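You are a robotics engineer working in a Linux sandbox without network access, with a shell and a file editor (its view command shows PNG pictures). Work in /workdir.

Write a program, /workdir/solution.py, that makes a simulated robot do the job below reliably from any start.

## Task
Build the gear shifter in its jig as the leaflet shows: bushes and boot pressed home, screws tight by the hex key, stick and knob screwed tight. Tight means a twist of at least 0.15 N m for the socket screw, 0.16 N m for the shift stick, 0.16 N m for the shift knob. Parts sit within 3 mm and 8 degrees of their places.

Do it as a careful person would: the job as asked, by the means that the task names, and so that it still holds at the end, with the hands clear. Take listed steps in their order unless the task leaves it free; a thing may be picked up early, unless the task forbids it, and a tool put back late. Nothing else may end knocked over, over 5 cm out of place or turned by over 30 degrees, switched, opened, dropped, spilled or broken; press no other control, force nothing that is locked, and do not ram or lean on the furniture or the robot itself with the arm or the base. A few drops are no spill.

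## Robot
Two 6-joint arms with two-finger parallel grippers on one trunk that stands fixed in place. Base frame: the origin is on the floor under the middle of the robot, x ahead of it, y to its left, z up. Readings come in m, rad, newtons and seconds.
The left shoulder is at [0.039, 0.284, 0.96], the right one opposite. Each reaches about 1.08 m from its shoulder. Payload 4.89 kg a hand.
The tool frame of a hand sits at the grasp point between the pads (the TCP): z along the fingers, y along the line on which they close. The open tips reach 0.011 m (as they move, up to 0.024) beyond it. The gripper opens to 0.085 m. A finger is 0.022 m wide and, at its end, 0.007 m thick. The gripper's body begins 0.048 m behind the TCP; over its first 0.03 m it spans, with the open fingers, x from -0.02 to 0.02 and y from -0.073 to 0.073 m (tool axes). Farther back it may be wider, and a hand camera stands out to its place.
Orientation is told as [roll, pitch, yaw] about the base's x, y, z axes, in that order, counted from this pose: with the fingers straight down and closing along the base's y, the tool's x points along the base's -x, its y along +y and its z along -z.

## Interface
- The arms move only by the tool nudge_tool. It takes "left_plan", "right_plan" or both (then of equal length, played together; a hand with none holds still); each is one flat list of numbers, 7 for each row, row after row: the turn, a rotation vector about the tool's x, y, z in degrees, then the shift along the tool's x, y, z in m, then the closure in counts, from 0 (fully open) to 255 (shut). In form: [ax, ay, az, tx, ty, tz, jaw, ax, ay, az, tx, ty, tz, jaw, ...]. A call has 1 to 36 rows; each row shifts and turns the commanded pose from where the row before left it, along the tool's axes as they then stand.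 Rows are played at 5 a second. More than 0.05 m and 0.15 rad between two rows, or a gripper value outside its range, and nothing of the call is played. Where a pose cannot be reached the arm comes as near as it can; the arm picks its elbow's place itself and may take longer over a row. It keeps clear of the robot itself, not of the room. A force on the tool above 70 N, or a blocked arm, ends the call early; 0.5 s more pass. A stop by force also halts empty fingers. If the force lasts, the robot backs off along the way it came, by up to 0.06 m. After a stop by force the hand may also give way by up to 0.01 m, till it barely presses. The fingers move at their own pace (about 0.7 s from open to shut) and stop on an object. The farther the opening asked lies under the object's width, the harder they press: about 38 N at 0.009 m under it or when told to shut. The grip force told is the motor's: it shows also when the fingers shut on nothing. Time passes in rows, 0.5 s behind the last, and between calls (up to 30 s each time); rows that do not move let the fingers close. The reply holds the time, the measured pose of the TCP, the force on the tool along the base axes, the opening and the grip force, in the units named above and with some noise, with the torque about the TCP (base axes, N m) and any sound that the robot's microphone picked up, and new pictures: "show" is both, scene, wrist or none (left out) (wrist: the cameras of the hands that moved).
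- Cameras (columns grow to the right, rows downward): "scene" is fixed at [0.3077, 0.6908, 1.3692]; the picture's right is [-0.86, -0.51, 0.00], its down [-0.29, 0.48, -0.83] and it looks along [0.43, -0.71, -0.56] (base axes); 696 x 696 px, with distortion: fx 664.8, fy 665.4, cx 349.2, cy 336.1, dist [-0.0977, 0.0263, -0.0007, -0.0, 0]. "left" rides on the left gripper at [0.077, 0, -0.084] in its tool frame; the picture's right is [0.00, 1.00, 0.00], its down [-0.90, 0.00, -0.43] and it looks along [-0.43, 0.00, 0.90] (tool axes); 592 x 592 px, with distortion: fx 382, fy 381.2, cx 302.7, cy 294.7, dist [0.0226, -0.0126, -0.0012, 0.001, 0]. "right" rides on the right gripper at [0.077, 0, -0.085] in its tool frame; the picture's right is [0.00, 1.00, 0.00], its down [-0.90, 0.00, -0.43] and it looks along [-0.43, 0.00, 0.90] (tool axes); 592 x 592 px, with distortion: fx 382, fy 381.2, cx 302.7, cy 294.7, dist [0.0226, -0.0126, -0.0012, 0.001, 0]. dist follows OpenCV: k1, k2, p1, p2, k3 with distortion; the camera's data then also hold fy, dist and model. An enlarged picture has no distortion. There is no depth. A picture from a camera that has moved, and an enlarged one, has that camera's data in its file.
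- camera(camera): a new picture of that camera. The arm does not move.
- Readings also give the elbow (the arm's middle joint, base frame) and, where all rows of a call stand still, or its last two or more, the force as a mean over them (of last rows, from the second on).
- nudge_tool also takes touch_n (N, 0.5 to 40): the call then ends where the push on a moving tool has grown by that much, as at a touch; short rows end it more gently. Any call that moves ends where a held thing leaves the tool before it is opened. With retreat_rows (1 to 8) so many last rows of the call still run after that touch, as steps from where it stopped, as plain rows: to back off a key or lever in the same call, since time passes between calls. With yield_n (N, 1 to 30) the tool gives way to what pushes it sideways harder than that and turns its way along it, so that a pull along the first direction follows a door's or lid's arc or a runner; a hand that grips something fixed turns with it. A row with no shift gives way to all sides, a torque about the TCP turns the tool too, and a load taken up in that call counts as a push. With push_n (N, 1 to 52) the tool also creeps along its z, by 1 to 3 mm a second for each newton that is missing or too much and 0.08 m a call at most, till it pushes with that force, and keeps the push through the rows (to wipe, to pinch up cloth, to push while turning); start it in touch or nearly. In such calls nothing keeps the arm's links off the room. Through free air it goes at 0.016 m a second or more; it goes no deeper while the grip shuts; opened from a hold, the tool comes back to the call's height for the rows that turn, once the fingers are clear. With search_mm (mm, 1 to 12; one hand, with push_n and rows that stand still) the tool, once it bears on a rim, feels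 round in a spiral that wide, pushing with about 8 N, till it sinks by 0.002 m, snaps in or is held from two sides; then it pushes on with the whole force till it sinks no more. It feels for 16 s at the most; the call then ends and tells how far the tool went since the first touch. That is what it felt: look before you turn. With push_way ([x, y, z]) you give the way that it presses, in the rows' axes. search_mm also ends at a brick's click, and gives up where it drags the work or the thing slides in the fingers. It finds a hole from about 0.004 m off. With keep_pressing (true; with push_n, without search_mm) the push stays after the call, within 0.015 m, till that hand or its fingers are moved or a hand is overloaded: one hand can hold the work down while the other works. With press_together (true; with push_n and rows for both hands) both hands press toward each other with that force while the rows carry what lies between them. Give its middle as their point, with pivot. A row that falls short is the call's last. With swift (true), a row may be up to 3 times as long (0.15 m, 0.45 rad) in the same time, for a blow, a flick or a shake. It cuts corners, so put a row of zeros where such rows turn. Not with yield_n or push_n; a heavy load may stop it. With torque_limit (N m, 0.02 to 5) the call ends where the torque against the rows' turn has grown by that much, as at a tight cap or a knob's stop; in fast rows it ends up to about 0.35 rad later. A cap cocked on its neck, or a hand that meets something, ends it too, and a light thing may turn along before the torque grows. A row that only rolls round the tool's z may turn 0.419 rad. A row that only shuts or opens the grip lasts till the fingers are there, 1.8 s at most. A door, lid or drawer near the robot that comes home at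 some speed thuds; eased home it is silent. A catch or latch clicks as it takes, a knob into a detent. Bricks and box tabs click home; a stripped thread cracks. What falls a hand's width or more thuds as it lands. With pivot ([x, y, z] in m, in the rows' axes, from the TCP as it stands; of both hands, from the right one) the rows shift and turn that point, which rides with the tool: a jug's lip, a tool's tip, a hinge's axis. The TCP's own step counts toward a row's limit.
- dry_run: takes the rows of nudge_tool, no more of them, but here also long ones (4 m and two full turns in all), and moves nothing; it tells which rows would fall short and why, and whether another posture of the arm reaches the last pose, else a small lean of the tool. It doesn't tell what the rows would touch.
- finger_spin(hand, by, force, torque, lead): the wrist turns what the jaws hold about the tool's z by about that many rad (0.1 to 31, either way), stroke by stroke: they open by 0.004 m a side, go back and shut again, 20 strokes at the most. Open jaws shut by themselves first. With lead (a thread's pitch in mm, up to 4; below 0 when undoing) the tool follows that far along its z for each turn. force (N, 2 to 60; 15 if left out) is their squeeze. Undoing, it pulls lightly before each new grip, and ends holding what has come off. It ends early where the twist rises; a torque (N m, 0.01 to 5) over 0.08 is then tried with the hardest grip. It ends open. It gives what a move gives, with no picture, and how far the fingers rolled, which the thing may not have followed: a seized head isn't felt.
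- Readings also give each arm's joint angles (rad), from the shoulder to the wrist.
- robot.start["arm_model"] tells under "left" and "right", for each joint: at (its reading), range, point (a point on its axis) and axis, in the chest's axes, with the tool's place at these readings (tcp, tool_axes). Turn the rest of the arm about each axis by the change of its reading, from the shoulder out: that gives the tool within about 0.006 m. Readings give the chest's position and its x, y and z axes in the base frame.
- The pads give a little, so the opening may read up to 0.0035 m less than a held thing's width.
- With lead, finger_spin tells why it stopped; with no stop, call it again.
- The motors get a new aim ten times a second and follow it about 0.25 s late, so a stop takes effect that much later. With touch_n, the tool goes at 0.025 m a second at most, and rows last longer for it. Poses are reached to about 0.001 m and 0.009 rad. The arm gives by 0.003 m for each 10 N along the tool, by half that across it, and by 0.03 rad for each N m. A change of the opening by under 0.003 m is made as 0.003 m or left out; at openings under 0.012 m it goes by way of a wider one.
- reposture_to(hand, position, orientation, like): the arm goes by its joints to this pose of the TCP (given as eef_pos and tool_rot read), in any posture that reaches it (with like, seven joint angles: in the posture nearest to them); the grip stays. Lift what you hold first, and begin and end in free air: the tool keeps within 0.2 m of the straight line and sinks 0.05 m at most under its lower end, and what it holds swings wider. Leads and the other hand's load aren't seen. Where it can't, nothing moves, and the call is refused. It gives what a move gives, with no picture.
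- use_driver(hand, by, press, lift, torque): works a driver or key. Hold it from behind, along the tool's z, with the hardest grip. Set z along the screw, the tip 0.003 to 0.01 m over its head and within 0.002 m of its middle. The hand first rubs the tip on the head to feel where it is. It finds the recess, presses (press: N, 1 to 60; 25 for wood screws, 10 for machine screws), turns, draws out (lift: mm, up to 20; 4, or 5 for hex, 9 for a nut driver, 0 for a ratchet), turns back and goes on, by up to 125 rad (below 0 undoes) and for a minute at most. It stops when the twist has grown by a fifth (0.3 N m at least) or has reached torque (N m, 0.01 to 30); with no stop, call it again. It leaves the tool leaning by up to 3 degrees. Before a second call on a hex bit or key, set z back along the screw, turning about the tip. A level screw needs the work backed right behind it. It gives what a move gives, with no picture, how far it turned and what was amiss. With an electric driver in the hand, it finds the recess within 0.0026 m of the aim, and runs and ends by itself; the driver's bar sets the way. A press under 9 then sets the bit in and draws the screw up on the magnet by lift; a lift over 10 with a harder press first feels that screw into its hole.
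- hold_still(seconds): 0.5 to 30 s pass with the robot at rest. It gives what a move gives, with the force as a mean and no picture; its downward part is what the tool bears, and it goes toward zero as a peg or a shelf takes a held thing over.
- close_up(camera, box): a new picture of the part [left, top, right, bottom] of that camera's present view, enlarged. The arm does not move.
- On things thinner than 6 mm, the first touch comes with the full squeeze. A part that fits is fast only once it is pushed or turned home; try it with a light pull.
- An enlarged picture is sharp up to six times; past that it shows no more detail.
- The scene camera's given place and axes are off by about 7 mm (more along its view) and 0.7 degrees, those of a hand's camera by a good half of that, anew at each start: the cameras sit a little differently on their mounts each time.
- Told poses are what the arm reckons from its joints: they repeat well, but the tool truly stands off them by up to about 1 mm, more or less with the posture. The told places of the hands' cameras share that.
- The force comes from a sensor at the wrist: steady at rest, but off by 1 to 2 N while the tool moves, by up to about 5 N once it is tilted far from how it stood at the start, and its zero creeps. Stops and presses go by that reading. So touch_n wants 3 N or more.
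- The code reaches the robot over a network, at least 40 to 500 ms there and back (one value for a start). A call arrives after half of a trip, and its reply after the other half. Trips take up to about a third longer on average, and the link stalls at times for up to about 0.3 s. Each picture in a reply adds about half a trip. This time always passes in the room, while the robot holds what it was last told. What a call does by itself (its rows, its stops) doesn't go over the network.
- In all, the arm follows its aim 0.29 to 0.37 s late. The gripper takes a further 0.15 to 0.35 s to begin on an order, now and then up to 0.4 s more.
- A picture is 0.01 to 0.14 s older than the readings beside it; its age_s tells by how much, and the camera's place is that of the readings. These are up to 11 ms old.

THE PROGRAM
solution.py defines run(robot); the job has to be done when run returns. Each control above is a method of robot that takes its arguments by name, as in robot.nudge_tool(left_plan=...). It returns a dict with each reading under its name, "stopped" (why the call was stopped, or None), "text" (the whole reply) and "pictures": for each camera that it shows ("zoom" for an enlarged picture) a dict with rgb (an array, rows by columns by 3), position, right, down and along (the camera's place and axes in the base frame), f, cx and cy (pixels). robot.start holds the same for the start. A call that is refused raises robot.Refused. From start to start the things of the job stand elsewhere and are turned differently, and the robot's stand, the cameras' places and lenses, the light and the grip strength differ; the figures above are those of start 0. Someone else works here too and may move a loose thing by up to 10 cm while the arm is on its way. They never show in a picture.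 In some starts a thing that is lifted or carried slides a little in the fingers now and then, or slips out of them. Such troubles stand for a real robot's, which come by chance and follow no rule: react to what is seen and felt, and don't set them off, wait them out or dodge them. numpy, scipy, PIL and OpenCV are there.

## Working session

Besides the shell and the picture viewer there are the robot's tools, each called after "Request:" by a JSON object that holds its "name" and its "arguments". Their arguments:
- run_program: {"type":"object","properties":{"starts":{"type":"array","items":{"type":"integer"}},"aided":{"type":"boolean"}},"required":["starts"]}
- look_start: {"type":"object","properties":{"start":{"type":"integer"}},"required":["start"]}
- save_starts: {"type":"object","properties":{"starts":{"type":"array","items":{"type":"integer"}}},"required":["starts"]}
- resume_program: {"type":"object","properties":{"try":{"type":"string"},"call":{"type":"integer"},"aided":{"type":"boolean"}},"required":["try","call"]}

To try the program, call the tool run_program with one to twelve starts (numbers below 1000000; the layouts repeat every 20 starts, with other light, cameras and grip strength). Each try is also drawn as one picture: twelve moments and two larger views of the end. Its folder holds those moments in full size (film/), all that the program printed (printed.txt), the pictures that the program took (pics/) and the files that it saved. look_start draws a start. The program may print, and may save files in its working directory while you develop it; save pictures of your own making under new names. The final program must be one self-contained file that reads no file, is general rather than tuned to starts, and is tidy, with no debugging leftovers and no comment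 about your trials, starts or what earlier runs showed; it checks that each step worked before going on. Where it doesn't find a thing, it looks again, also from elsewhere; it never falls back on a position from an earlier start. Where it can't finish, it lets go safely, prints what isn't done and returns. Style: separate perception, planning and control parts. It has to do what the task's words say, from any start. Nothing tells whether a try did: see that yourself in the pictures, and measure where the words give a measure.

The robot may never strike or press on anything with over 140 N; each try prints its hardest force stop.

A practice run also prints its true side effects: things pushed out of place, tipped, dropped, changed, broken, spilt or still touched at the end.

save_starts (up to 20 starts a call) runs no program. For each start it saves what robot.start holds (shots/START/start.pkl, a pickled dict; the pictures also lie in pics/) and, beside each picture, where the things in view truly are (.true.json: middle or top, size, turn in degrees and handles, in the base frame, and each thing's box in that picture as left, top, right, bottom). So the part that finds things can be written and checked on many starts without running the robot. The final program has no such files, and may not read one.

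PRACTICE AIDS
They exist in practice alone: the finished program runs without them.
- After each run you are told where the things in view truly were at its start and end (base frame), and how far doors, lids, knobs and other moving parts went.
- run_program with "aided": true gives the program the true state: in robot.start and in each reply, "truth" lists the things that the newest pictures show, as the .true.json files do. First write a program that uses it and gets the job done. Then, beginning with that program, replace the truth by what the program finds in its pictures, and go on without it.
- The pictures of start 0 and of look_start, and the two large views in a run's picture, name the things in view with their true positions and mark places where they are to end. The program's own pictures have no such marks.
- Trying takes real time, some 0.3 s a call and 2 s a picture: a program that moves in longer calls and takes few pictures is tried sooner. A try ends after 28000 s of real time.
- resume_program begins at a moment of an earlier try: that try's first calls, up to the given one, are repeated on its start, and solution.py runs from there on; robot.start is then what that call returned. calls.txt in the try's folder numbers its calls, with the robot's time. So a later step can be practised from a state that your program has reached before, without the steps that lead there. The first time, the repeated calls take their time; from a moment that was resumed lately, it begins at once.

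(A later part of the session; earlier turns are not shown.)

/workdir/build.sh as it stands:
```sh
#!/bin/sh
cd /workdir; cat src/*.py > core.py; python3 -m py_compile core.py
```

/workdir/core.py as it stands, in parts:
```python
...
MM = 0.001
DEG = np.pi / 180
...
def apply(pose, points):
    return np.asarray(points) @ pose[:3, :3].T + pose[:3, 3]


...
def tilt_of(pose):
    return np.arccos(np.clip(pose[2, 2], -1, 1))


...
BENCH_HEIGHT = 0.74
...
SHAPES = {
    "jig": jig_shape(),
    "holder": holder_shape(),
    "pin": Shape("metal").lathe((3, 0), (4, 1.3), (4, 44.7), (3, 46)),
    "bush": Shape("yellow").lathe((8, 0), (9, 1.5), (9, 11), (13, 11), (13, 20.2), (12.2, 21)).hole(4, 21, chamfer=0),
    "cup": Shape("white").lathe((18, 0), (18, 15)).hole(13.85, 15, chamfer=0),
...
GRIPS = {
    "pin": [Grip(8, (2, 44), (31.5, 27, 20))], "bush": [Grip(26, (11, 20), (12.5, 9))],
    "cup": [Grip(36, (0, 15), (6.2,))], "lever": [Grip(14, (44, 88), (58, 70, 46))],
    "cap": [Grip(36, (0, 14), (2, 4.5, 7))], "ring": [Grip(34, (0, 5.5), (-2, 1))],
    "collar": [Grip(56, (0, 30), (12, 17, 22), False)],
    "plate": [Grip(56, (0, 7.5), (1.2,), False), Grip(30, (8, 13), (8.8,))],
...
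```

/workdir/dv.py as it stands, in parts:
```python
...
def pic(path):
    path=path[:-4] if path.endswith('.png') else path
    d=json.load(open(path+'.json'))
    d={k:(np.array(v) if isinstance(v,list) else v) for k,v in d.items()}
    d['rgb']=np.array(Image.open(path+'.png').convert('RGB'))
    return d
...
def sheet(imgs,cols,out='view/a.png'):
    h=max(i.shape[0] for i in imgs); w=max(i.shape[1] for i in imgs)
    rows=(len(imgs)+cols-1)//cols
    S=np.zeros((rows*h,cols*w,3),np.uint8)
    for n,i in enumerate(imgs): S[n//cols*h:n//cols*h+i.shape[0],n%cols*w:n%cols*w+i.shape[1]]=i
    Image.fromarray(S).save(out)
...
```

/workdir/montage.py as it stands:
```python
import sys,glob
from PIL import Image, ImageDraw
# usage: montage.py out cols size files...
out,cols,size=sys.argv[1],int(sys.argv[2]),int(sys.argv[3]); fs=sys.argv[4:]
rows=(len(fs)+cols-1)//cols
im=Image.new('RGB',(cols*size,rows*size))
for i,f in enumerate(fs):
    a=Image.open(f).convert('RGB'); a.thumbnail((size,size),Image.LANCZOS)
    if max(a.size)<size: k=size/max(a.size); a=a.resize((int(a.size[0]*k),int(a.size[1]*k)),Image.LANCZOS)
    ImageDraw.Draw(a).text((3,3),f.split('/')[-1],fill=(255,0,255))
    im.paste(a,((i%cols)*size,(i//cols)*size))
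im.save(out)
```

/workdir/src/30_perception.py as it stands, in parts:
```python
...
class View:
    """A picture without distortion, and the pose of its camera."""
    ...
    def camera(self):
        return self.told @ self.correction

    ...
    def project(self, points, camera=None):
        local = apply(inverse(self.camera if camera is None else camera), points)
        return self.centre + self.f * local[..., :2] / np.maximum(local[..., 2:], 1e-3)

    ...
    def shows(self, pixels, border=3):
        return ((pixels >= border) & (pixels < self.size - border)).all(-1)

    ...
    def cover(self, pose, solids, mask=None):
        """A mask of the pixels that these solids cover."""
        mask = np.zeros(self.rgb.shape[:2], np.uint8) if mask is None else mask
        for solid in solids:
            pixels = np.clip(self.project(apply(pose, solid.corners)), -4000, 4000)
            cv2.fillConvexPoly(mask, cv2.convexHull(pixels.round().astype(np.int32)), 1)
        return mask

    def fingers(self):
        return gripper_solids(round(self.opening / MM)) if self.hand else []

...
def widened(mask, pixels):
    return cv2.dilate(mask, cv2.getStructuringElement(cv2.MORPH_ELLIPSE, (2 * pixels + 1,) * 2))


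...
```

```bash
cd /workdir && sed -n 330,600p src/60_job.py; cat dev.py; cat lg.sh; cat runs/014_start7/solution.py
```

```text
        goal = self.hover(arm, goals, RELAY_RISE, None)
        self.lower(arm, goal)
        arm.release()
        thing.pose = shifted(thing.pose, (goal[2, 3] - thing.pose[2, 3]) * UP)
        arm.rise(30 * MM)
        if not self.eyes.inspect(thing):
            raise Lost(thing, "did not stay where it was put")

    # ---- Putting in

    def hover(self, arm, goals, rise, carrier):
        """Brings the held thing over the best of the goals and looks. Returns that goal as it then is."""
        base, tools = np.eye(4) if carrier is None else carrier.pose, goals @ inverse(arm.hold)
        costs = Relief(self.bench.obstacles(arm.load), goals[0][:3, 3]).costs(arm.side, tools, arm.grip.skin(3.5), rise)
        best = (costs if np.isfinite(costs.min()) else posture(arm.side, tools).stretch).argmin()
        arm.travel(shifted(tools[best], rise * UP))
        self.eyes.sight_load(arm, carrier, goals[best][:3, 3] + (rise - HOVER) * UP)
        return goals[best] if carrier is None else carrier.pose @ inverse(base) @ goals[best]

    def lower(self, arm, goal):
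        """Lets the held thing down onto a goal until it bears. Returns how far above the goal it is."""
        tool = goal @ inverse(arm.hold)
        arm.slide(shifted(tool, (arm.pose[2, 3] - tool[2, 3] - 2 * MM) * UP))
        arm.feel_to(shifted(tool, -3 * MM * UP))
        return arm.load.pose[2, 3] - goal[2, 3]

    def work_in(self, arm, goal):
        """Feels for the way in with a thing that bears on a rim. Returns how far above the goal it ends."""
        thing, before = arm.load, arm.load.pose[2, 3]
        if thing.kind == "lever":
            for angle in np.array([-12, 24, -42, 60, -30]) * DEG:
                arm.swing(thing.pose[:3, 3], angle, push_n=5, torque_limit=0.15)
                if thing.pose[2, 3] < before - 2 * MM:
                    break
        if thing.pose[2, 3] > before - 2 * MM:
            arm.play([], rest=5, push_n=10, search_mm=3)
        arm.feel_to(shifted(arm.pose, (goal[2, 3] - thing.pose[2, 3] - 3 * MM) * UP))
        return thing.pose[2, 3] - goal[2, 3]

    def insert(self, arm, step, carrier):
        """Brings the held thing down into its seat, and keeps hold of it."""
        for _ in range(3):
            goal = self.hover(arm, step.goals(carrier), step.rise, carrier)
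            height = self.lower(arm, goal)
            for _ in range(2):
                if height > SEAT_TOLERANCE:
                    height = self.work_in(arm, goal)
            if height <= SEAT_TOLERANCE:
                return
            arm.rise(step.rise - height)
        raise Trouble(f"the {step.kind} doesn't go in")

    def let_go(self, arm, step, carrier):
        """Leaves the held thing in its seat, and looks whether it stays there."""
        thing, seat = arm.load, carrier.pose @ step.seat
        arm.release()
        spin = wrap(yaw_of(thing.pose) - yaw_of(seat), thing.shape.period or 2 * np.pi)
        thing.pose = upright(seat[:3, 3], yaw_of(seat) + spin * (not thing.shape.period))
        self.bench.enter(thing, carrier)
        arm.rise(30 * MM)
        height = self.eyes.height_over(arm, thing, thing.pose, step.entry + HOVER)
        print("seen height", step.kind, height)

    def planner_for(self, thing, step, carrier):
        return lambda others, sides: plan_transfer(thing, step.goals(carrier), step.rise, others, sides)

    def mount(self, step, carrier, finish=None):
        """Fetches a thing and seats it; finish(arm) is done before it is let go. Returns the thing."""
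        thing = self.bench.spare(step.kind)
        planner = self.planner_for(thing, step, carrier)
        self.make_room(thing, planner)
        arm = self.fetch(thing, planner)
        self.insert(arm, step, carrier)
        if finish:
            finish(arm)
        self.let_go(arm, step, carrier)
        return thing

    def prepare(self):
        """Moves the loose parts that the growing shifter would hem in, while they can still be taken."""
        built = []
        for step in STEPS:
            thing, jig = self.bench.spare(step.kind), self.bench.jig
            planner = self.planner_for(thing, step, jig)
            if step.kind in LOOSE_KINDS and not planner(built + self.bench.fixtures(), tuple(SHOULDERS)):
                self.make_room(thing, planner, built)
            built.append(Thing(step.kind, jig.pose @ step.seat))

    def press(self, thing, height, opening, force):
        """Presses with the fingertips on a thing, at this height over its foot. Returns how far it is off its seat."""
        point = apply(thing.pose, height * UP)
        for arm in sorted(self.arms.values(), key=lambda arm: np.linalg.norm(arm.pose[:3, 3] - point)):
            pose = plan_press(arm.side, point, opening, self.bench.obstacles(thing))
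            if pose is not None:
                break
        else:
            raise Trouble(f"the {thing.kind} is out of the fingertips' reach")
        arm.rise(25 * MM)
        arm.move_jaws(opening)
        arm.travel(shifted(pose, 22 * MM * UP))
        arm.feel_to(shifted(pose, -4 * MM * UP))
        arm.push(force, 10)
        height = arm.pose[2, 3] - pose[2, 3]
        arm.rise(30 * MM)
        return height

    def snaps(self):
        return sum(arm.snaps for arm in self.arms.values())

    def press_home(self, step, opening):
        """Seats a thing that has to snap in. If it doesn't under the hand that brings it, presses on its top."""
        snaps = self.snaps()
        thing = self.mount(step, self.bench.jig, lambda arm: step.kind == "boot" and arm.push(32, 10))
        for force in (42, 52):
            if self.snaps() > snaps:
                return
            height = self.press(thing, thing.shape.height, opening, force)
        if self.snaps() == snaps and abs(height) > SEAT_TOLERANCE:
            raise Trouble(f"the {thing.kind} doesn't go home")

    # ---- The screws

    def hold_key_over(self, arm, target, yaw):
        arm.travel(arm.holding(upright(target.top + KEY_HOVER * UP, yaw)))
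        self.eyes.sight_key(arm, target)

    def gauge_key(self, arm, target, yaw):
        """Touches the rim of the target's hole with the key, which tells how far that sticks out of the fingers."""
        for _ in range(4):
            self.hold_key_over(arm, target, yaw)
            rim = upright(target.top + 4.8 * MM * arm.load.pose[:3, 1] * (1, 1, 0), yaw)
            arm.slide(arm.holding(shifted(rim, 8 * MM * UP)), 4 * MM)
            arm.feel_to(arm.holding(shifted(rim, -4 * MM * UP)), 1 * MM, KEY_TOUCH)
            miss = arm.load.pose[2, 3] - rim[2, 3]
            arm.hold = arm.hold @ make_pose(-miss * UP)
            print("gauge", round(miss / MM, 2))
            if abs(miss) < 2.5 * MM:
                return
        raise Trouble("the key's tip can't be felt out")

    def set_key(self, arm, target, yaw):
        """Lowers the key into the hole in the top of the target. Returns how deep it went."""
        self.hold_key_over(arm, target, yaw)
        arm.slide(arm.holding(upright(target.top + 2 * MM * UP, yaw)), 4 * MM, rest=1)
        before = arm.load.pose[:3, 3] - target.top
        arm.steer(target.top)
        after = arm.load.pose[:3, 3] - target.top
        arm.feel_to(shifted(arm.aim, -(SOCKET_DEPTH + 4.5 * MM) * UP), 1.2 * MM, KEY_TOUCH)
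        print("key", (before / MM).round(1), (after / MM).round(1), ((arm.load.pose[:3, 3] - target.top) / MM).round(1),
              "lean %.1f" % np.degrees(tool_angles(arm.pose)[1]))
        return target.top[2] - arm.load.pose[2, 3]

    def drive(self, arm, screw):
        """Runs a screw down and tightens it with the key that the arm holds."""
        key, thread, misses = arm.load, THREADS["screw"], 2
        for _ in range(60):
            if misses and misses % 2 == 0:
                stroke = plan_stroke(arm.side, arm.holding(upright(screw.top)), screw.top, arm.grip.skin(0),
                                     Relief(self.bench.obstacles(key), screw.top), KEY_STROKES)
                if not np.isfinite(stroke.cost):
                    raise Trouble("a screw is out of the key's reach")
                first = yaw_of(stroke.start @ arm.hold)
                self.gauge_key(arm, screw, first)
            skip = (first - yaw_of(screw.pose) + 6 * DEG) % (60 * DEG) - 6 * DEG
            depth = self.set_key(arm, screw, first - skip)
            if depth > SOCKET_DEPTH / 2:
                arm.hold = arm.hold @ make_pose((depth - SOCKET_DEPTH) * UP)
            free = arm.swing(screw.top, stroke.angle - skip, push_n=KEY_PUSH, torque_limit=0.15)
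            turned = (first - skip - yaw_of(key.pose) + 10 * DEG) % (2 * np.pi) - 10 * DEG
            twist = 0.0 if free else arm.strain(screw.top, stroke.angle - skip - turned + 8 * DEG, thread.torque)
            misses = 0 if key.pose[2, 3] < screw.top[2] - SOCKET_DEPTH / 2 else misses + 1
            left = screw.local[2, 3] + thread.travel
            foot = screw.pose[:3, 3] - min(thread.pitch * turned / (2 * np.pi), left) * UP
            screw.pose = upright(foot, yaw_of(key.pose) + (20 if misses > 1 else 3) * DEG)
            print("stroke", misses, "turned %.0f twist %.2f left %.1f" % (turned / DEG, twist, left / MM))
            arm.rise(SOCKET_DEPTH + KEY_HOVER, 6 * MM)
            if twist >= thread.torque:
                if left > thread.travel / 2:
                    raise Trouble("a screw binds before it is home")
                return
        raise Trouble("a screw doesn't get tight")

    def return_key(self, arm):
        """Puts the held key back into its hole in the holder."""
        key, holder = arm.load, self.bench.holder
        seat = holder.pose @ self.key_seat
        bore, goals = Thing("bore", seat), turned_goals("key", seat)
        costs = Relief(self.bench.obstacles(key), bore.top).costs(arm.side, arm.holding(goals), arm.grip.skin(3.5), 50 * MM)
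        yaw = yaw_of(goals[costs.argmin()])
        for attempt in range(12):
            if attempt % 3 == 0:
                self.gauge_key(arm, bore, yaw)
            if self.set_key(arm, bore, yaw) > SOCKET_DEPTH / 2:
                arm.feel_to(shifted(arm.aim, (seat[2, 3] - key.pose[2, 3] - 3 * MM) * UP), 2 * MM)
                if key.pose[2, 3] < seat[2, 3] + 8 * MM:
                    arm.release()
                    key.pose = seat
                    self.bench.enter(key, holder)
                    arm.rise(35 * MM)
                    return
            arm.rise(bore.top[2] + KEY_HOVER - key.pose[2, 3])
        raise Trouble("the key doesn't go back into the holder")

    def tighten_screws(self, loose):
        """Takes the key, tightens the loose screws one by one, and puts the key back."""
        key = self.bench.spare("key")
        arm = self.fetch(key, lambda others, sides: plan_key_grasp(key, loose, others, sides))
        self.key_seat = upright(self.key_seat[:3, 3], yaw_of(self.origin))
        while loose:
            self.drive(arm, loose[0])
            loose.pop(0)
        self.return_key(arm)

    # ---- The stick and the knob

    def screw_on(self, step):
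        """Sets a thing on its thread and turns it, stroke by stroke, until it is tight."""
        jig, thread, grip = self.bench.jig, THREADS[step.kind], GRIPS[step.kind][0]

        def catch_thread(arm):
            axis = arm.load.pose[:3, 3]
            room = room_to_turn(arm.side, arm.pose, axis, arm.grip.skin(4), self.bench.obstacles(arm.load))
            arm.swing(axis, room, push_n=4, torque_limit=0.12)

        thing = self.mount(step, jig, catch_thread)
        plan = plan_twirl(thing, grip, self.bench.obstacles(thing))
        if plan is None:
            raise Trouble(f"the {thing.kind} is out of the fingers' reach")
        arm, stroke = self.arms[plan[0]], plan[1]
        grasp, arm.asked = inverse(thing.pose) @ stroke.start, (grip.width + 10) * MM
        arm.travel(within_reach(arm.side, shifted(stroke.start, 55 * MM * UP)))
        self.eyes.refit(arm.close_up(box_round(thing, 40 * MM)), jig)
        arm.travel(shifted(thing.pose @ grasp, 30 * MM * UP), rest=0)
        arm.feel_to(thing.pose @ grasp, 5 * MM)
        total, stalls = 0.0, 0
        while total < 2 * thread.angle and stalls < 3:
            axis, first = thing.middle, yaw_of(arm.pose)
            if not arm.pinch(grip):
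                raise Trouble(f"the {thing.kind} can't be gripped on its thread")
            free = arm.swing(axis, stroke.angle, push_n=3, torque_limit=0.12)
            turned = (first - yaw_of(arm.pose) + 10 * DEG) % (2 * np.pi) - 10 * DEG
            twist = 0.0 if free else arm.strain(axis, min(stroke.angle - turned + 8 * DEG, 40 * DEG), thread.torque)
            arm.release(5 * MM)
            total, stalls = total + turned, stalls + (twist > thread.needed)
            thing.local = shifted(thing.local, (step.seat[2, 3] - thread.travel * min(total / thread.angle, 1) - thing.local[2, 3]) * UP)
            print("twirl turned %.0f total %.0f twist %.2f" % (turned / DEG, total / DEG, twist))
            if twist >= thread.torque:
                break
            if stalls < 3:
                arm.play(arc(turned_about(thing.pose @ grasp, axis, -UP * turned), axis, -turned))
        arm.rise(45 * MM)
        if not stalls or total < thread.angle / 2:
            raise Trouble(f"the {thing.kind} doesn't get tight on its seat")
"""dev harness: logs calls and fits"""
import sys, time, pickle, os, traceback
import numpy as np, cv2
from PIL import Image
import core as C
from dv import draw, fmt
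np.set_printoptions(precision=2,suppress=True,linewidth=200)
class Rec:
    def __init__(s,robot,n0=0): s.r=robot; s.start=robot.start; s.Refused=robot.Refused; s.n=n0; s.t=0; s.truth=None; s.last=None
    def __getattr__(s,name):
        def f(**kw):
            r=getattr(s.r,name)(**kw); s.n+=1; s.last=r
            s.t=r.get('time_s',s.t)
            if r.get('truth'): s.truth=r['truth']
            side='left' if ('left_plan' in kw or kw.get('hand')=='left') else 'right'
            if name in('camera','close_up'): print('  #%d %s %s'%(s.n,name,kw.get('camera')))
            else:
                plan=kw.get(side+'_plan'); o={k:v for k,v in kw.items() if not k.endswith('_plan')}
                d=''
                if plan is not None:
                    p=np.reshape(plan,(-1,7)); d='%dr j%d'%(len(p),p[-1,6])
                txt=r.get('text','')
                extra=' | '.join(l for l in txt.split('\n') if not any(l.startswith(k) for k in('left_','right_','time_s','chest','left joints','right joints')) and l.strip())
                print('  #%d t%.1f %s %s %s -> %s %s F%s T%s o%.1f g%.0f %s'%(s.n,s.t,side[0].upper(),d or name,o or '',(np.array(r[side+'_eef_pos'])*1000).round(1),np.degrees(r[side+'_tool_rot']).round(1),np.round(r[side+'_contact_force'],1),np.round(r[side+'_wrist_torque'],2),r[side+'_opening']*1000,r[side+'_grip_force'],extra[:400]))
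            return r
        return f
REC=[None]
def start(robot,overlays=True,n0=0):
    sys.stdout=open('log.txt','w',buffering=1)
    r=Rec(robot,n0); REC[0]=r
    orig=C.refine
    def refine(views,thing,*a,**k):
        before=thing.pose
        s=orig(views,thing,*a,**k)
        print('    fit %s %.2f %s moved %s'%(thing.kind,s,fmt(thing.pose),((C.apply(thing.pose,thing.shape.middle)-C.apply(before,thing.shape.middle))*1000).round(2)))
        if overlays:
            os.makedirs('ov',exist_ok=True)
            others=k.get('others',a[1] if len(a)>1 else ())
            v=views[-1]
            if not hasattr(v,'img'): v.img=v.rgb.copy(); v.n=r.n; v.k=len(os.listdir('ov'))
            draw(v,[thing],others,img=v.img,col=(255,0,255) if thing.kind=='jig' else (0,255,0))
            Image.fromarray(v.img).save('ov/%04d_%03d.jpg'%(v.n,v.k),quality=92)
        return s
    C.refine=refine
    for name in ('plan_transfer','plan_key_grasp'):
        def wrapped(thing,*a,_f=getattr(C,name),**k):
            p=_f(thing,*a,**k)
            print('    plan',thing.kind,p and '%s %.1f w%.0f gap%.1f %s'%(p.side,p.cost,p.grip.width,p.gap,np.degrees(C.tool_angles(p.pick)).round()))
            return p
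        setattr(C,name,wrapped)
    return r
def save(job,name,**extra):
    robot=job.arms['left'].robot
    for a in job.arms.values(): a.robot=None
    pickle.dump((job,robot.n,extra),open(name+'.pkl','wb'))
    for a in job.arms.values(): a.robot=robot
    print('== saved',name,'at call',robot.n,'t %.0f cpu %.0f'%(robot.t,time.process_time()))
def load(path,robot):
    job,n,extra=pickle.load(open(path,'rb'))
    robot.n=n
    for a in job.arms.values():
        a.__dict__.setdefault('tare',0.0); a.__dict__.setdefault('snaps',0)
        a.robot=robot; a.note(robot.start)
        if a.grip: a.grip=C.Grip(*a.grip)
    for t in job.bench.obstacles(): t.shape=C.SHAPES[t.kind]
    job.__dict__.setdefault('key_seat',C.upright(np.array(dict(C.HOLDER_STOCK)['key'])*C.MM))
    return job
#!/bin/sh
# lg.sh run [from-pattern] : compact log
awk -v p="$2" 'p==""||$0~p{f=1} f' runs/$1/log.txt | sed -e 's/joints allow a turn about the tool.s z of: \[[^]]*\]//' -e 's/the force on the tool changed by as much as was asked.*/TOUCH/' -e 's/ (right hand)//;s/ (left hand)//' -e 's/  */ /g' -e 's/\[ /[/g' -e "s/'push_way': \[[^]]*\]/way/" | cut -c1-${W:-230}
import sys, os; sys.path.insert(0,'/workdir')
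import dev, core as C, numpy as np, traceback
from core import *
from dv import fmt
def run(robot):
    robot=dev.start(robot)
    try:
        job=C.Builder(robot); b=job.bench
        job.eyes.survey()
        for t in b.things: print(t.kind,fmt(t.pose))
        dev.save(job,'survey')
        job.persist(job.prepare)
        for n,step in enumerate(STEPS[:-3]):
            arm,thing=job.persist(job.mount,step,b.jig)
            if step.kind=='bush': job.press(arm,thing,21*MM,0,(10,20,30,40,10))
            dev.save(job,'s%02d_%s'%(n,step.kind))
        job.persist(job.tighten_screws,[t for t in b.jig.riders if t.kind=='screw'])
        dev.save(job,'keyed')
    except Exception:
        traceback.print_exc(file=sys.stdout)
```

```bash
cd /workdir && cat t10.py; echo ------; cat dv.py; echo ------; cat t12.py; ls runs; ls runs/014_start13 runs/014_start13/pics | head -60
```

```text
# offline: detection on saved overview pictures + planner check
from dv import *
import sys
def overview(run):
    fs=sorted(f for f in glob.glob(f'runs/{run}/pics/*.png') if not f.split('/')[-1].startswith('000') and ('left' in f or 'right' in f))[:4]
    return [View(pic(f),hand='left' if 'left' in f else 'right') for f in fs]
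for run in sys.argv[1:]:
    s=int(run.split('start')[1]); T=truth(s%20); views=overview(run); t0=time.time()
    known=[]; L=detect_leaflet(views); known+=[L] if L else []; out=[]
    for k in ('jig','holder')+LOOSE_KINDS:
        kn=[t for x in known for t in x.family()]
        f=detect(views,k,kn)
        if k=='lever': f=sorted(f+detect(views,k,kn,SHAPES[k].toppled_poses),key=lambda x:-x[0])
        def err(th):
            if k=='holder': return '%.0f'%(np.linalg.norm(th.riders[8].middle[:2]-T['ring'][0]['centre'][:2])*1000)
            return '' if k not in T else '%.0f'%(np.linalg.norm(th.middle[:2]-T[k][0]['centre'][:2])*1000)
        out.append(k+' '+','.join('%.2f/%s%s'%(sc,err(th),'L' if tilt_of(th.pose)>0.3 else '') for sc,th in f[:3 if k=='lever' or f[0][0]<0.55 else 1]))
        if f: known.append(f[0][1])
    print(run,'%.0fs'%(time.time()-t0),' '.join(out))
------
"""dev helpers for offline work"""
import json, pickle, glob, os, time
import numpy as np, cv2
from PIL import Image
import core as C
from core import *
def pic(path):
    path=path[:-4] if path.endswith('.png') else path
    d=json.load(open(path+'.json'))
    d={k:(np.array(v) if isinstance(v,list) else v) for k,v in d.items()}
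    d['rgb']=np.array(Image.open(path+'.png').convert('RGB'))
    return d
def draw(view,things,others=(),k=1,col=(0,255,0),img=None):
    if img is None: img=cv2.resize(view.rgb,None,fx=k,fy=k,interpolation=cv2.INTER_CUBIC)
    fam=[t for x in things for t in x.family() if t.kind!='leaflet']
    if fam:
        p,_=visible_edges(view,fam,others)
        for u,v in (view.project(p)+0.5)*k-0.5:
            if 0<=u<img.shape[1]-1 and 0<=v<img.shape[0]-1: img[int(round(v)),int(round(u))]=col
    return img
def sheet(imgs,cols,out='view/a.png'):
    h=max(i.shape[0] for i in imgs); w=max(i.shape[1] for i in imgs)
    rows=(len(imgs)+cols-1)//cols
    S=np.zeros((rows*h,cols*w,3),np.uint8)
    for n,i in enumerate(imgs): S[n//cols*h:n//cols*h+i.shape[0],n%cols*w:n%cols*w+i.shape[1]]=i
    Image.fromarray(S).save(out)
def fmt(pose):
    r=Rotation.from_matrix(pose[:3,:3]).as_euler('xyz',degrees=True)
    return '(%.1f %.1f %.1f | %.1f %.1f %.1f)'%(*(pose[:3,3]*1000),*r)
NAMES={'ball lever':'lever','blue pivot cap':'cap','brass thrust ring':'ring','dowel pin':'pin','dust boot':'boot','red collar':'collar','retainer plate':'plate','shift stick':'stick','socket screw':'screw','white pivot cup':'cup','yellow mount bush':'bush','shift knob':'knob'}
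def truth(s):
    seen={}
    for c in ('scene','left','right'):
        for t in json.load(open(f'shots/{s}/pics/000_{c}.true.json'))['things']:
            seen[(t['name'],tuple(t['centre']))]=t
    out={}
    for t in seen.values(): out.setdefault(NAMES.get(t['name'],t['name']),[]).append(t)
    return out
------
# offline planner check on all layouts
from dv import *
import sys
def layout(s):
    fn=f'/tmp/layout{s}.pkl'
    if not os.path.exists(fn):
        T=truth(s); st=pickle.load(open(f'shots/{s}/start.pkl','rb'))
        views=[View(st['pictures'][c],hand=c) for c in('left','right')]
        L=detect_leaflet(views); out=[('leaflet',L.pose)] if L else []
        sv=[View(st['pictures']['scene'])]
        f=sorted(detect(views,'jig',[])+detect(sv,'jig',[]),key=lambda x:-x[0]); out.append(('jig',f[0][1].pose))
        a=np.array(T['ring'][0]['centre']); b=np.array(T['stick'][0]['centre'])
        d=b-a; yaw=np.arctan2(d[1],d[0])-np.arctan2(108,-85)
        P=upright((0,0,0),yaw); P[:3,3]=a-apply(P,np.array([12.5,-48,0])*MM); P[2,3]=BENCH_HEIGHT+HOLDER_HEIGHT
        out.append(('holder',P))
        for k in LOOSE_KINDS:
            t=T[k][0]; c=np.array(t['centre'])
            if t.get('tilt',0)>30:
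                R=turn(UP*np.radians(t.get('yaw',t.get('turn',0))))@turn([0,np.radians(t['tilt']),0]); out.append((k,make_pose(c-R@SHAPES[k].middle,R))); print(t)
            else: out.append((k,upright((c[0],c[1],BENCH_HEIGHT),np.radians(t.get('yaw',t.get('turn',0))))))
        pickle.dump(out,open(fn,'wb'))
    b=Bench()
    for k,p in pickle.load(open(fn,'rb')):
        t=new_thing(k,p); b.enter(t)
        if k in('jig','holder'): setattr(b,k,t)
    return b
if __name__=='__main__':
  for s in map(int,sys.argv[1:]):
    b=layout(s); out=[]; t0=time.time()
    for st in STEPS:
        if st.kind=='boot':
            key=b.spare('key'); p=plan_key_grasp(key,[t for t in b.jig.riders if t.kind=='screw'],b.obstacles(key))
            out.append('KEY '+(('%s%.1f %s'%(p.side[0],p.cost,np.degrees(tool_angles(inverse(key.pose)@p.pick)).round()[1:])) if p else 'NONE'))
        th=b.spare(st.kind); goal=b.jig.pose@st.seat
        p=plan_transfer(th,st.goals(b.jig),st.rise,b.obstacles(th))
        if not p or p.cost>3.6: out.append(st.kind[:3]+' '+(('%s%.1f w%d'%(p.side[0],p.cost,p.grip.width)) if p else 'NONE'))
        if not p:
            b0=layout(s); t0_=b0.spare(st.kind); r=plan_relay(t0_,b0.obstacles(t0_)); out.append('[early relay %s]'%(r and '%.1f'%r[0].cost))
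        th.pose=goal; b.enter(th,b.jig)
        if st.kind in('stick','knob'):
            q=plan_twirl(th,GRIPS[st.kind][0],b.obstacles(th)); out.append('(%s)'%(('%s%d'%(q[0][0],q[1].angle/DEG)) if q else 'NONE'))
        if st.kind=='bush':
            q=[plan_press(sd,apply(goal,(0,0,21*MM)),0,b.obstacles(th)) for sd in SHOULDERS]; out.append('(%d)'%sum(x is not None for x in q))
    print(s,'%.0fs'%(time.time()-t0),b.jig.pose[:2,3].round(2),' '.join(out),flush=True)
002_start2
003_start2
004_start2
005_start13
005_start15
005_start2
006_start0
006_start1
006_start2
006_start3
006_start4
006_start5
006_start6
006_start7
006_start8
006_start9
007_start1
007_start5
008_start1
009_start1
010_start0
010_start2
010_start7
010_start8
011_start7
012_start7
013_start7
014_start13
014_start18
014_start3
014_start7
015_start7
016_start7
017_start7
018_start7
runs/014_start13:
calls.txt
film
film.png
log.txt
ov
pics
printed.txt
solution.py

runs/014_start13/pics:
000_left.json
000_left.png
000_right.json
000_right.png
000_scene.json
000_scene.png
004_left.json
004_left.png
006_left.json
006_left.png
010_right.json
010_right.png
013_right.json
013_right.png
016_zoom.json
016_zoom.png
018_zoom.json
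018_zoom.png
021_zoom.json
021_zoom.png
023_zoom.json
023_zoom.png
026_zoom.json
026_zoom.png
031_zoom.json
031_zoom.png
033_zoom.json
033_zoom.png
036_zoom.json
036_zoom.png
038_zoom.json
038_zoom.png
041_zoom.json
041_zoom.png
046_zoom.json
046_zoom.png
048_zoom.json
048_zoom.png
053_zoom.json
053_zoom.png
055_left.json
055_left.png
058_left.json
058_left.png
062_right.json
062_right.png
064_right.json
064_right.png
067_zoom.json
```

```bash
cd /workdir && sed -i "s/if k=='lever': f=sorted(f+detect(views,k,kn,SHAPES\[k\].toppled_poses),key=lambda x:-x\[0\])/if k=='lever' and (not f or f[0][0]<0.5): f=sorted(f+detect(views,k,kn,True),key=lambda x:-x[0])/" t10.py && ./build.sh && python3 - <<'E'
from dv import *
for k,s in SHAPES.items():
    if k in GRIPS: print(k,[ (round(tilt_of(p)/DEG), round(apply(p,s.middle)[2]/MM,1)) for p in s.rests])
E
(python3 t10.py 006_start0 006_start1 006_start2 006_start3 006_start4 014_start13 > /tmp/a.txt 2>&1 &  python3 t10.py 006_start5 006_start6 006_start7 006_start8 006_start9 014_start18 > /tmp/b.txt 2>&1; wait); cat /tmp/a.txt /tmp/b.txt
```

```text
pin [(0, np.float64(23.0)), (90, np.float64(3.9))]
bush [(0, np.float64(10.5)), (68, np.float64(11.6)), (180, np.float64(10.5))]
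cup [(0, np.float64(7.5)), (90, np.float64(17.7)), (180, np.float64(7.5))]
lever [(0, np.float64(50.5)), (96, np.float64(10.8)), (96, np.float64(10.8))]
cap [(0, np.float64(7.5)), (90, np.float64(17.7)), (180, np.float64(7.5))]
ring [(0, np.float64(3.0)), (180, np.float64(3.0))]
collar [(0, np.float64(15.5)), (90, np.float64(27.8)), (180, np.float64(15.5)), (90, np.float64(41.8)), (180, np.float64(15.5))]
plate [(0, np.float64(7.0)), (180, np.float64(7.0)), (180, np.float64(7.0))]
screw [(0, np.float64(26.5)), (86, np.float64(5.6)), (180, np.float64(26.5))]
boot [(0, np.float64(12.5)), (180, np.float64(12.5))]
stick [(0, np.float64(42.0)), (94, np.float64(11.2))]
knob [(0, np.float64(23.1)), (62, np.float64(22.7)), (90, np.float64(22.4)), (118, np.float64(22.7)), (148, np.float64(23.0)), (180, np.float64(23.1))]
key [(0, np.float64(71.4)), (88, np.float64(6.6)), (74, np.float64(24.8)), (180, np.float64(71.4))]
006_start0 25s jig 0.63/ holder 0.60/1 collar 0.75/9 cap 0.77/10 cup 0.68/8 boot 0.56/6 plate 0.72/7 lever 0.31/3,0.31/12,0.30/2
006_start1 20s jig 0.64/ holder 0.63/3 collar 0.74/8 cap 0.78/5 cup 0.73/6 boot 0.51/7,0.51/6,0.14/104 plate 0.64/7 lever 0.35/5,0.34/8,0.28/185L
006_start2 21s jig 0.69/ holder 0.68/4 collar 0.73/4 cap 0.75/4 cup 0.72/4 boot 0.55/4 plate 0.69/1 lever 0.35/5,0.34/5,0.34/5
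006_start3 24s jig 0.62/ holder 0.67/7 collar 0.76/8 cap 0.81/6 cup 0.75/5 boot 0.54/9,0.53/6,0.08/202 plate 0.66/9 lever 0.31/10,0.31/10,0.29/8
006_start4 19s jig 0.67/ holder 0.67/5 collar 0.79/2 cap 0.75/1 cup 0.68/1 boot 0.52/9,0.52/1,0.16/95 plate 0.71/2 lever 0.36/2,0.36/4,0.34/0
014_start13 22s jig 0.64/ holder 0.58/6 collar 0.71/5 cap 0.76/5 cup 0.70/4 boot 0.56/2 plate 0.67/4 lever 0.32/397L,0.32/4L,0.31/339L
006_start5 25s jig 0.64/ holder 0.59/3 collar 0.76/3 cap 0.77/6 cup 0.75/2 boot 0.60/3 plate 0.68/6 lever 0.35/4,0.34/3,0.34/5
006_start6 21s jig 0.69/ holder 0.68/6 collar 0.73/4 cap 0.78/4 cup 0.70/7 boot 0.60/4 plate 0.70/4 lever 0.47/5,0.46/7,0.41/4
006_start7 20s jig 0.63/ holder 0.64/5 collar 0.78/1 cap 0.75/1 cup 0.69/1 boot 0.52/4,0.52/2,0.18/108 plate 0.66/2 lever 0.32/9,0.31/10,0.30/2
006_start8 23s jig 0.68/ holder 0.61/2 collar 0.71/5 cap 0.75/8 cup 0.71/7 boot 0.55/5,0.54/7,0.22/95 plate 0.70/8 lever 0.40/1,0.39/2,0.38/1
006_start9 23s jig 0.62/ holder 0.61/3 collar 0.78/1 cap 0.79/3 cup 0.73/7 boot 0.58/6 plate 0.74/6 lever 0.35/3,0.35/1,0.34/6
014_start18 23s jig 0.61/ holder 0.59/1 collar 0.78/1 cap 0.76/2 cup 0.71/3 boot 0.55/2 plate 0.64/2 lever 0.40/7,0.39/5,0.38/4
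```

```bash
cd /workdir && ls runs/005_start13/pics runs/005_start15/pics runs/014_start13/pics runs/014_start3/pics runs/008_start1/pics runs/009_start1/pics | grep -v json | tr '\n' ' '; echo; ./lg.sh 014_start3 '#27[0-9] ' | head -40
```

```text
runs/005_start13/pics: 000_left.png 000_right.png 000_scene.png 001_right.png 002_left.png 005_left.png 006_zoom.png 007_left.png 009_zoom.png 010_left.png 011_zoom.png  runs/005_start15/pics: 000_left.png 000_right.png 000_scene.png 001_right.png 002_left.png 005_left.png 007_zoom.png 008_left.png 009_zoom.png 010_left.png 012_zoom.png  runs/008_start1/pics: 092_scene.png 094_right.png 096_right.png 099_scene.png 101_right.png 104_left.png 106_left.png 108_right.png  runs/009_start1/pics: 344_zoom.png 347_zoom.png  runs/014_start13/pics: 000_left.png 000_right.png 000_scene.png 004_left.png 006_left.png 010_right.png 013_right.png 016_zoom.png 018_zoom.png 021_zoom.png 023_zoom.png 026_zoom.png 031_zoom.png 033_zoom.png 036_zoom.png 038_zoom.png 041_zoom.png 046_zoom.png 048_zoom.png 053_zoom.png 055_left.png 058_left.png 062_right.png 064_right.png 067_zoom.png 071_left.png 073_left.png 077_right.png 079_right.png 083_zoom.png 086_zoom.png 088_zoom.png 092_zoom.png 094_zoom.png 097_zoom.png 099_zoom.png 103_left.png 105_left.png 109_right.png 111_right.png  runs/014_start3/pics: 000_left.png 000_right.png 000_scene.png 004_left.png 006_left.png 010_right.png 013_right.png 016_zoom.png 018_zoom.png 021_zoom.png 023_zoom.png 026_zoom.png 031_zoom.png 034_zoom.png 036_zoom.png 039_zoom.png 041_zoom.png 044_zoom.png 046_zoom.png 049_zoom.png 053_zoom.png 061_zoom.png 067_zoom.png 070_zoom.png 077_zoom.png 083_zoom.png 085_zoom.png 093_zoom.png 104_zoom.png 110_zoom.png 125_zoom.png 132_zoom.png 140_zoom.png 152_zoom.png 159_zoom.png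 167_zoom.png 169_zoom.png 176_zoom.png 181_zoom.png 185_zoom.png 191_zoom.png 197_zoom.png 199_zoom.png 206_zoom.png 211_zoom.png 215_zoom.png 221_zoom.png 229_zoom.png 232_zoom.png 238_zoom.png 243_zoom.png 247_zoom.png 253_zoom.png 259_zoom.png 261_zoom.png 267_zoom.png 273_zoom.png 275_zoom.png 282_right.png 284_right.png 288_zoom.png 290_zoom.png 293_left.png 295_left.png 298_right.png 300_right.png 304_left.png 306_left.png 309_right.png 311_right.png 314_left.png 316_left.png 320_right.png 322_right.png 
 #270 camera left
 #271 t708.3 L 11r j0 -> [810. 290.8 1120. ] [0.2 2.3 0.1] F[0.6 0.2 -0.2] T[-0.02 0.09 0. ] o85.3 g0 
 #272 camera left
 #273 t712.7 L 15r j0 -> [419.7 461.1 1080.7] [0. 0.3 0. ] F[-0.3 0.3 -0.2] T[-0.04 -0.03 0.01] o85.3 g0 
 #274 t716.4 R 14r j0 -> [808.8 -449.2 1118. ] [0. 2.3 0.2] F[-0.7 -0.4 0. ] T[0.06 -0.07 -0.01] o85.3 g0 
 #275 camera right
 #276 t720.0 R 11r j0 -> [809. -189.8 1120.7] [0. 2.3 0.2] F[-0.6 -0.2 0.2] T[0.03 -0.09 -0.01] o85.3 g0 
 #277 camera right
Traceback (most recent call last):
 File "/workdir/core.py", line 1709, in persist
 return action(*arguments)
 File "/workdir/core.py", line 1837, in mount
 self.insert(arm, step, carrier)
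 ~~~~~~~~~~~^^^^^^^^^^^^^^^^^^^^
 File "/workdir/core.py", line 1807, in insert
 goal = self.hover(arm, step.goals(carrier), step.rise, carrier)
 File "/workdir/core.py", line 1780, in hover
 arm.travel(shifted(tools[best], rise * UP))
 ~~~~~~~~~~^^^^^^^^^^^^^^^^^^^^^^^^^^^^^^^^^
 File "/workdir/core.py", line 1423, in travel
 self.go_over(pose, rest)
 ~~~~~~~~~~~~^^^^^^^^^^^^
 File "/workdir/core.py", line 1417, in go_over
 if not self.play(route, rest):
 ~~~~~~~~~^^^^^^^^^^^^^
 File "/workdir/core.py", line 1373, in play
 self.check_load()
 ~~~~~~~~~~~~~~~^^
 File "/workdir/core.py", line 1388, in check_load
 raise Lost(thing, "slipped out of the fingers")
core.Lost: the screw slipped out of the fingers

During handling of the above exception, another exception occurred:

Traceback (most recent call last):
 File "solution.py", line 14, in run
 arm,thing=job.persist(job.mount,step,b.jig)
 ~~~~~~~~~~~^^^^^^^^^^^^^^^^^^^^^^
 File "/workdir/core.py", line 1713, in persist
 self.eyes.find(mishap.thing.kind, near=mishap.thing.middle * (1, 1, 0) + BENCH_HEIGHT * UP)
```

```bash
cd /workdir && python3 montage.py view/a.png 4 400 runs/014_start3/pics/282_right.png runs/014_start3/pics/284_right.png runs/014_start3/pics/288_zoom.png runs/014_start3/pics/290_zoom.png runs/005_start13/pics/006_zoom.png runs/005_start13/pics/009_zoom.png runs/005_start13/pics/011_zoom.png runs/005_start15/pics/007_zoom.png runs/005_start15/pics/009_zoom.png runs/005_start15/pics/012_zoom.png runs/014_start13/pics/083_zoom.png runs/014_start13/pics/092_zoom.png
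```

```text
(no output)
```

View /workdir/view/a.png

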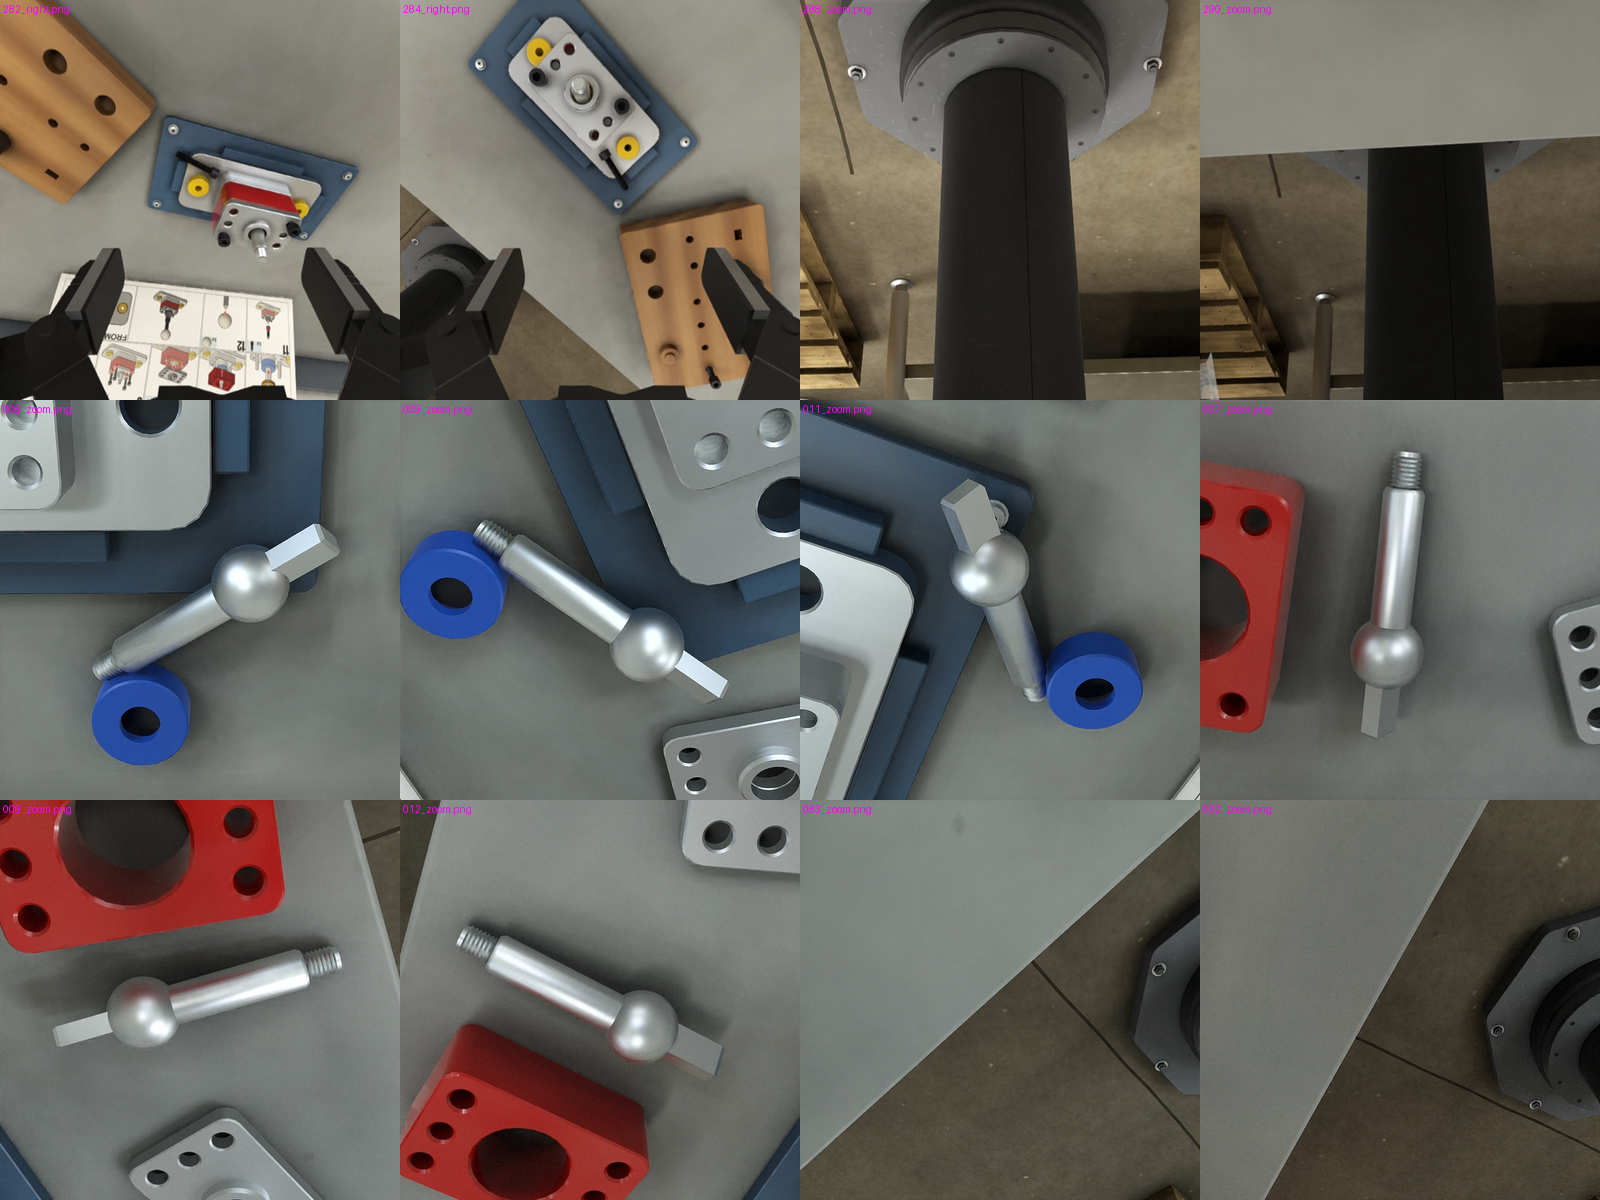

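```bash
cd /workdir && cat > t20.py <<'E'
from dv import *
import sys
imgs=[]
for run in ['006_start%d'%i for i in range(10)]+['014_start13','014_start18']:
    fs=sorted(f for f in glob.glob(f'runs/{run}/pics/*.png') if not f.split('/')[-1].startswith('000') and ('left' in f or 'right' in f))[:4]
    views=[View(pic(f),hand='left' if 'left' in f else 'right') for f in fs]
    ys,xs=np.meshgrid(np.arange(0.9,-0.9,-0.0035),np.arange(1.3,0.45,-0.0035))
    P=np.stack([xs,ys,0*xs+BENCH_HEIGHT],-1)
    out=np.zeros(xs.shape+(3,),np.uint8); best=np.full(xs.shape,1e9)
    for v in views:
        px=v.project(P).astype(np.float32); im=cv2.remap(v.rgb,px[...,0],px[...,1],cv2.INTER_LINEAR)
        f=cv2.remap(widened(v.cover(v.tool,v.fingers()),9),px[...,0],px[...,1],cv2.INTER_NEAREST)
        d=np.abs(ys-v.camera[1,3])+(~v.shows(px))*10+f*5
        m=(d<best)&v.shows(px); out[m]=im[m]; best=np.where(m,d,best)
    for x in (0.55,0.6,0.65,1.08,1.2): out[int((1.3-x)/0.0035),::6]=(0,255,0)
    for y in (-0.54,0.6): out[::6,int((0.9-y)/0.0035)]=(0,255,0)
    imgs.append(out)
sheet(imgs,3)
E
python3 t20.py
```

```text
(no output)
```

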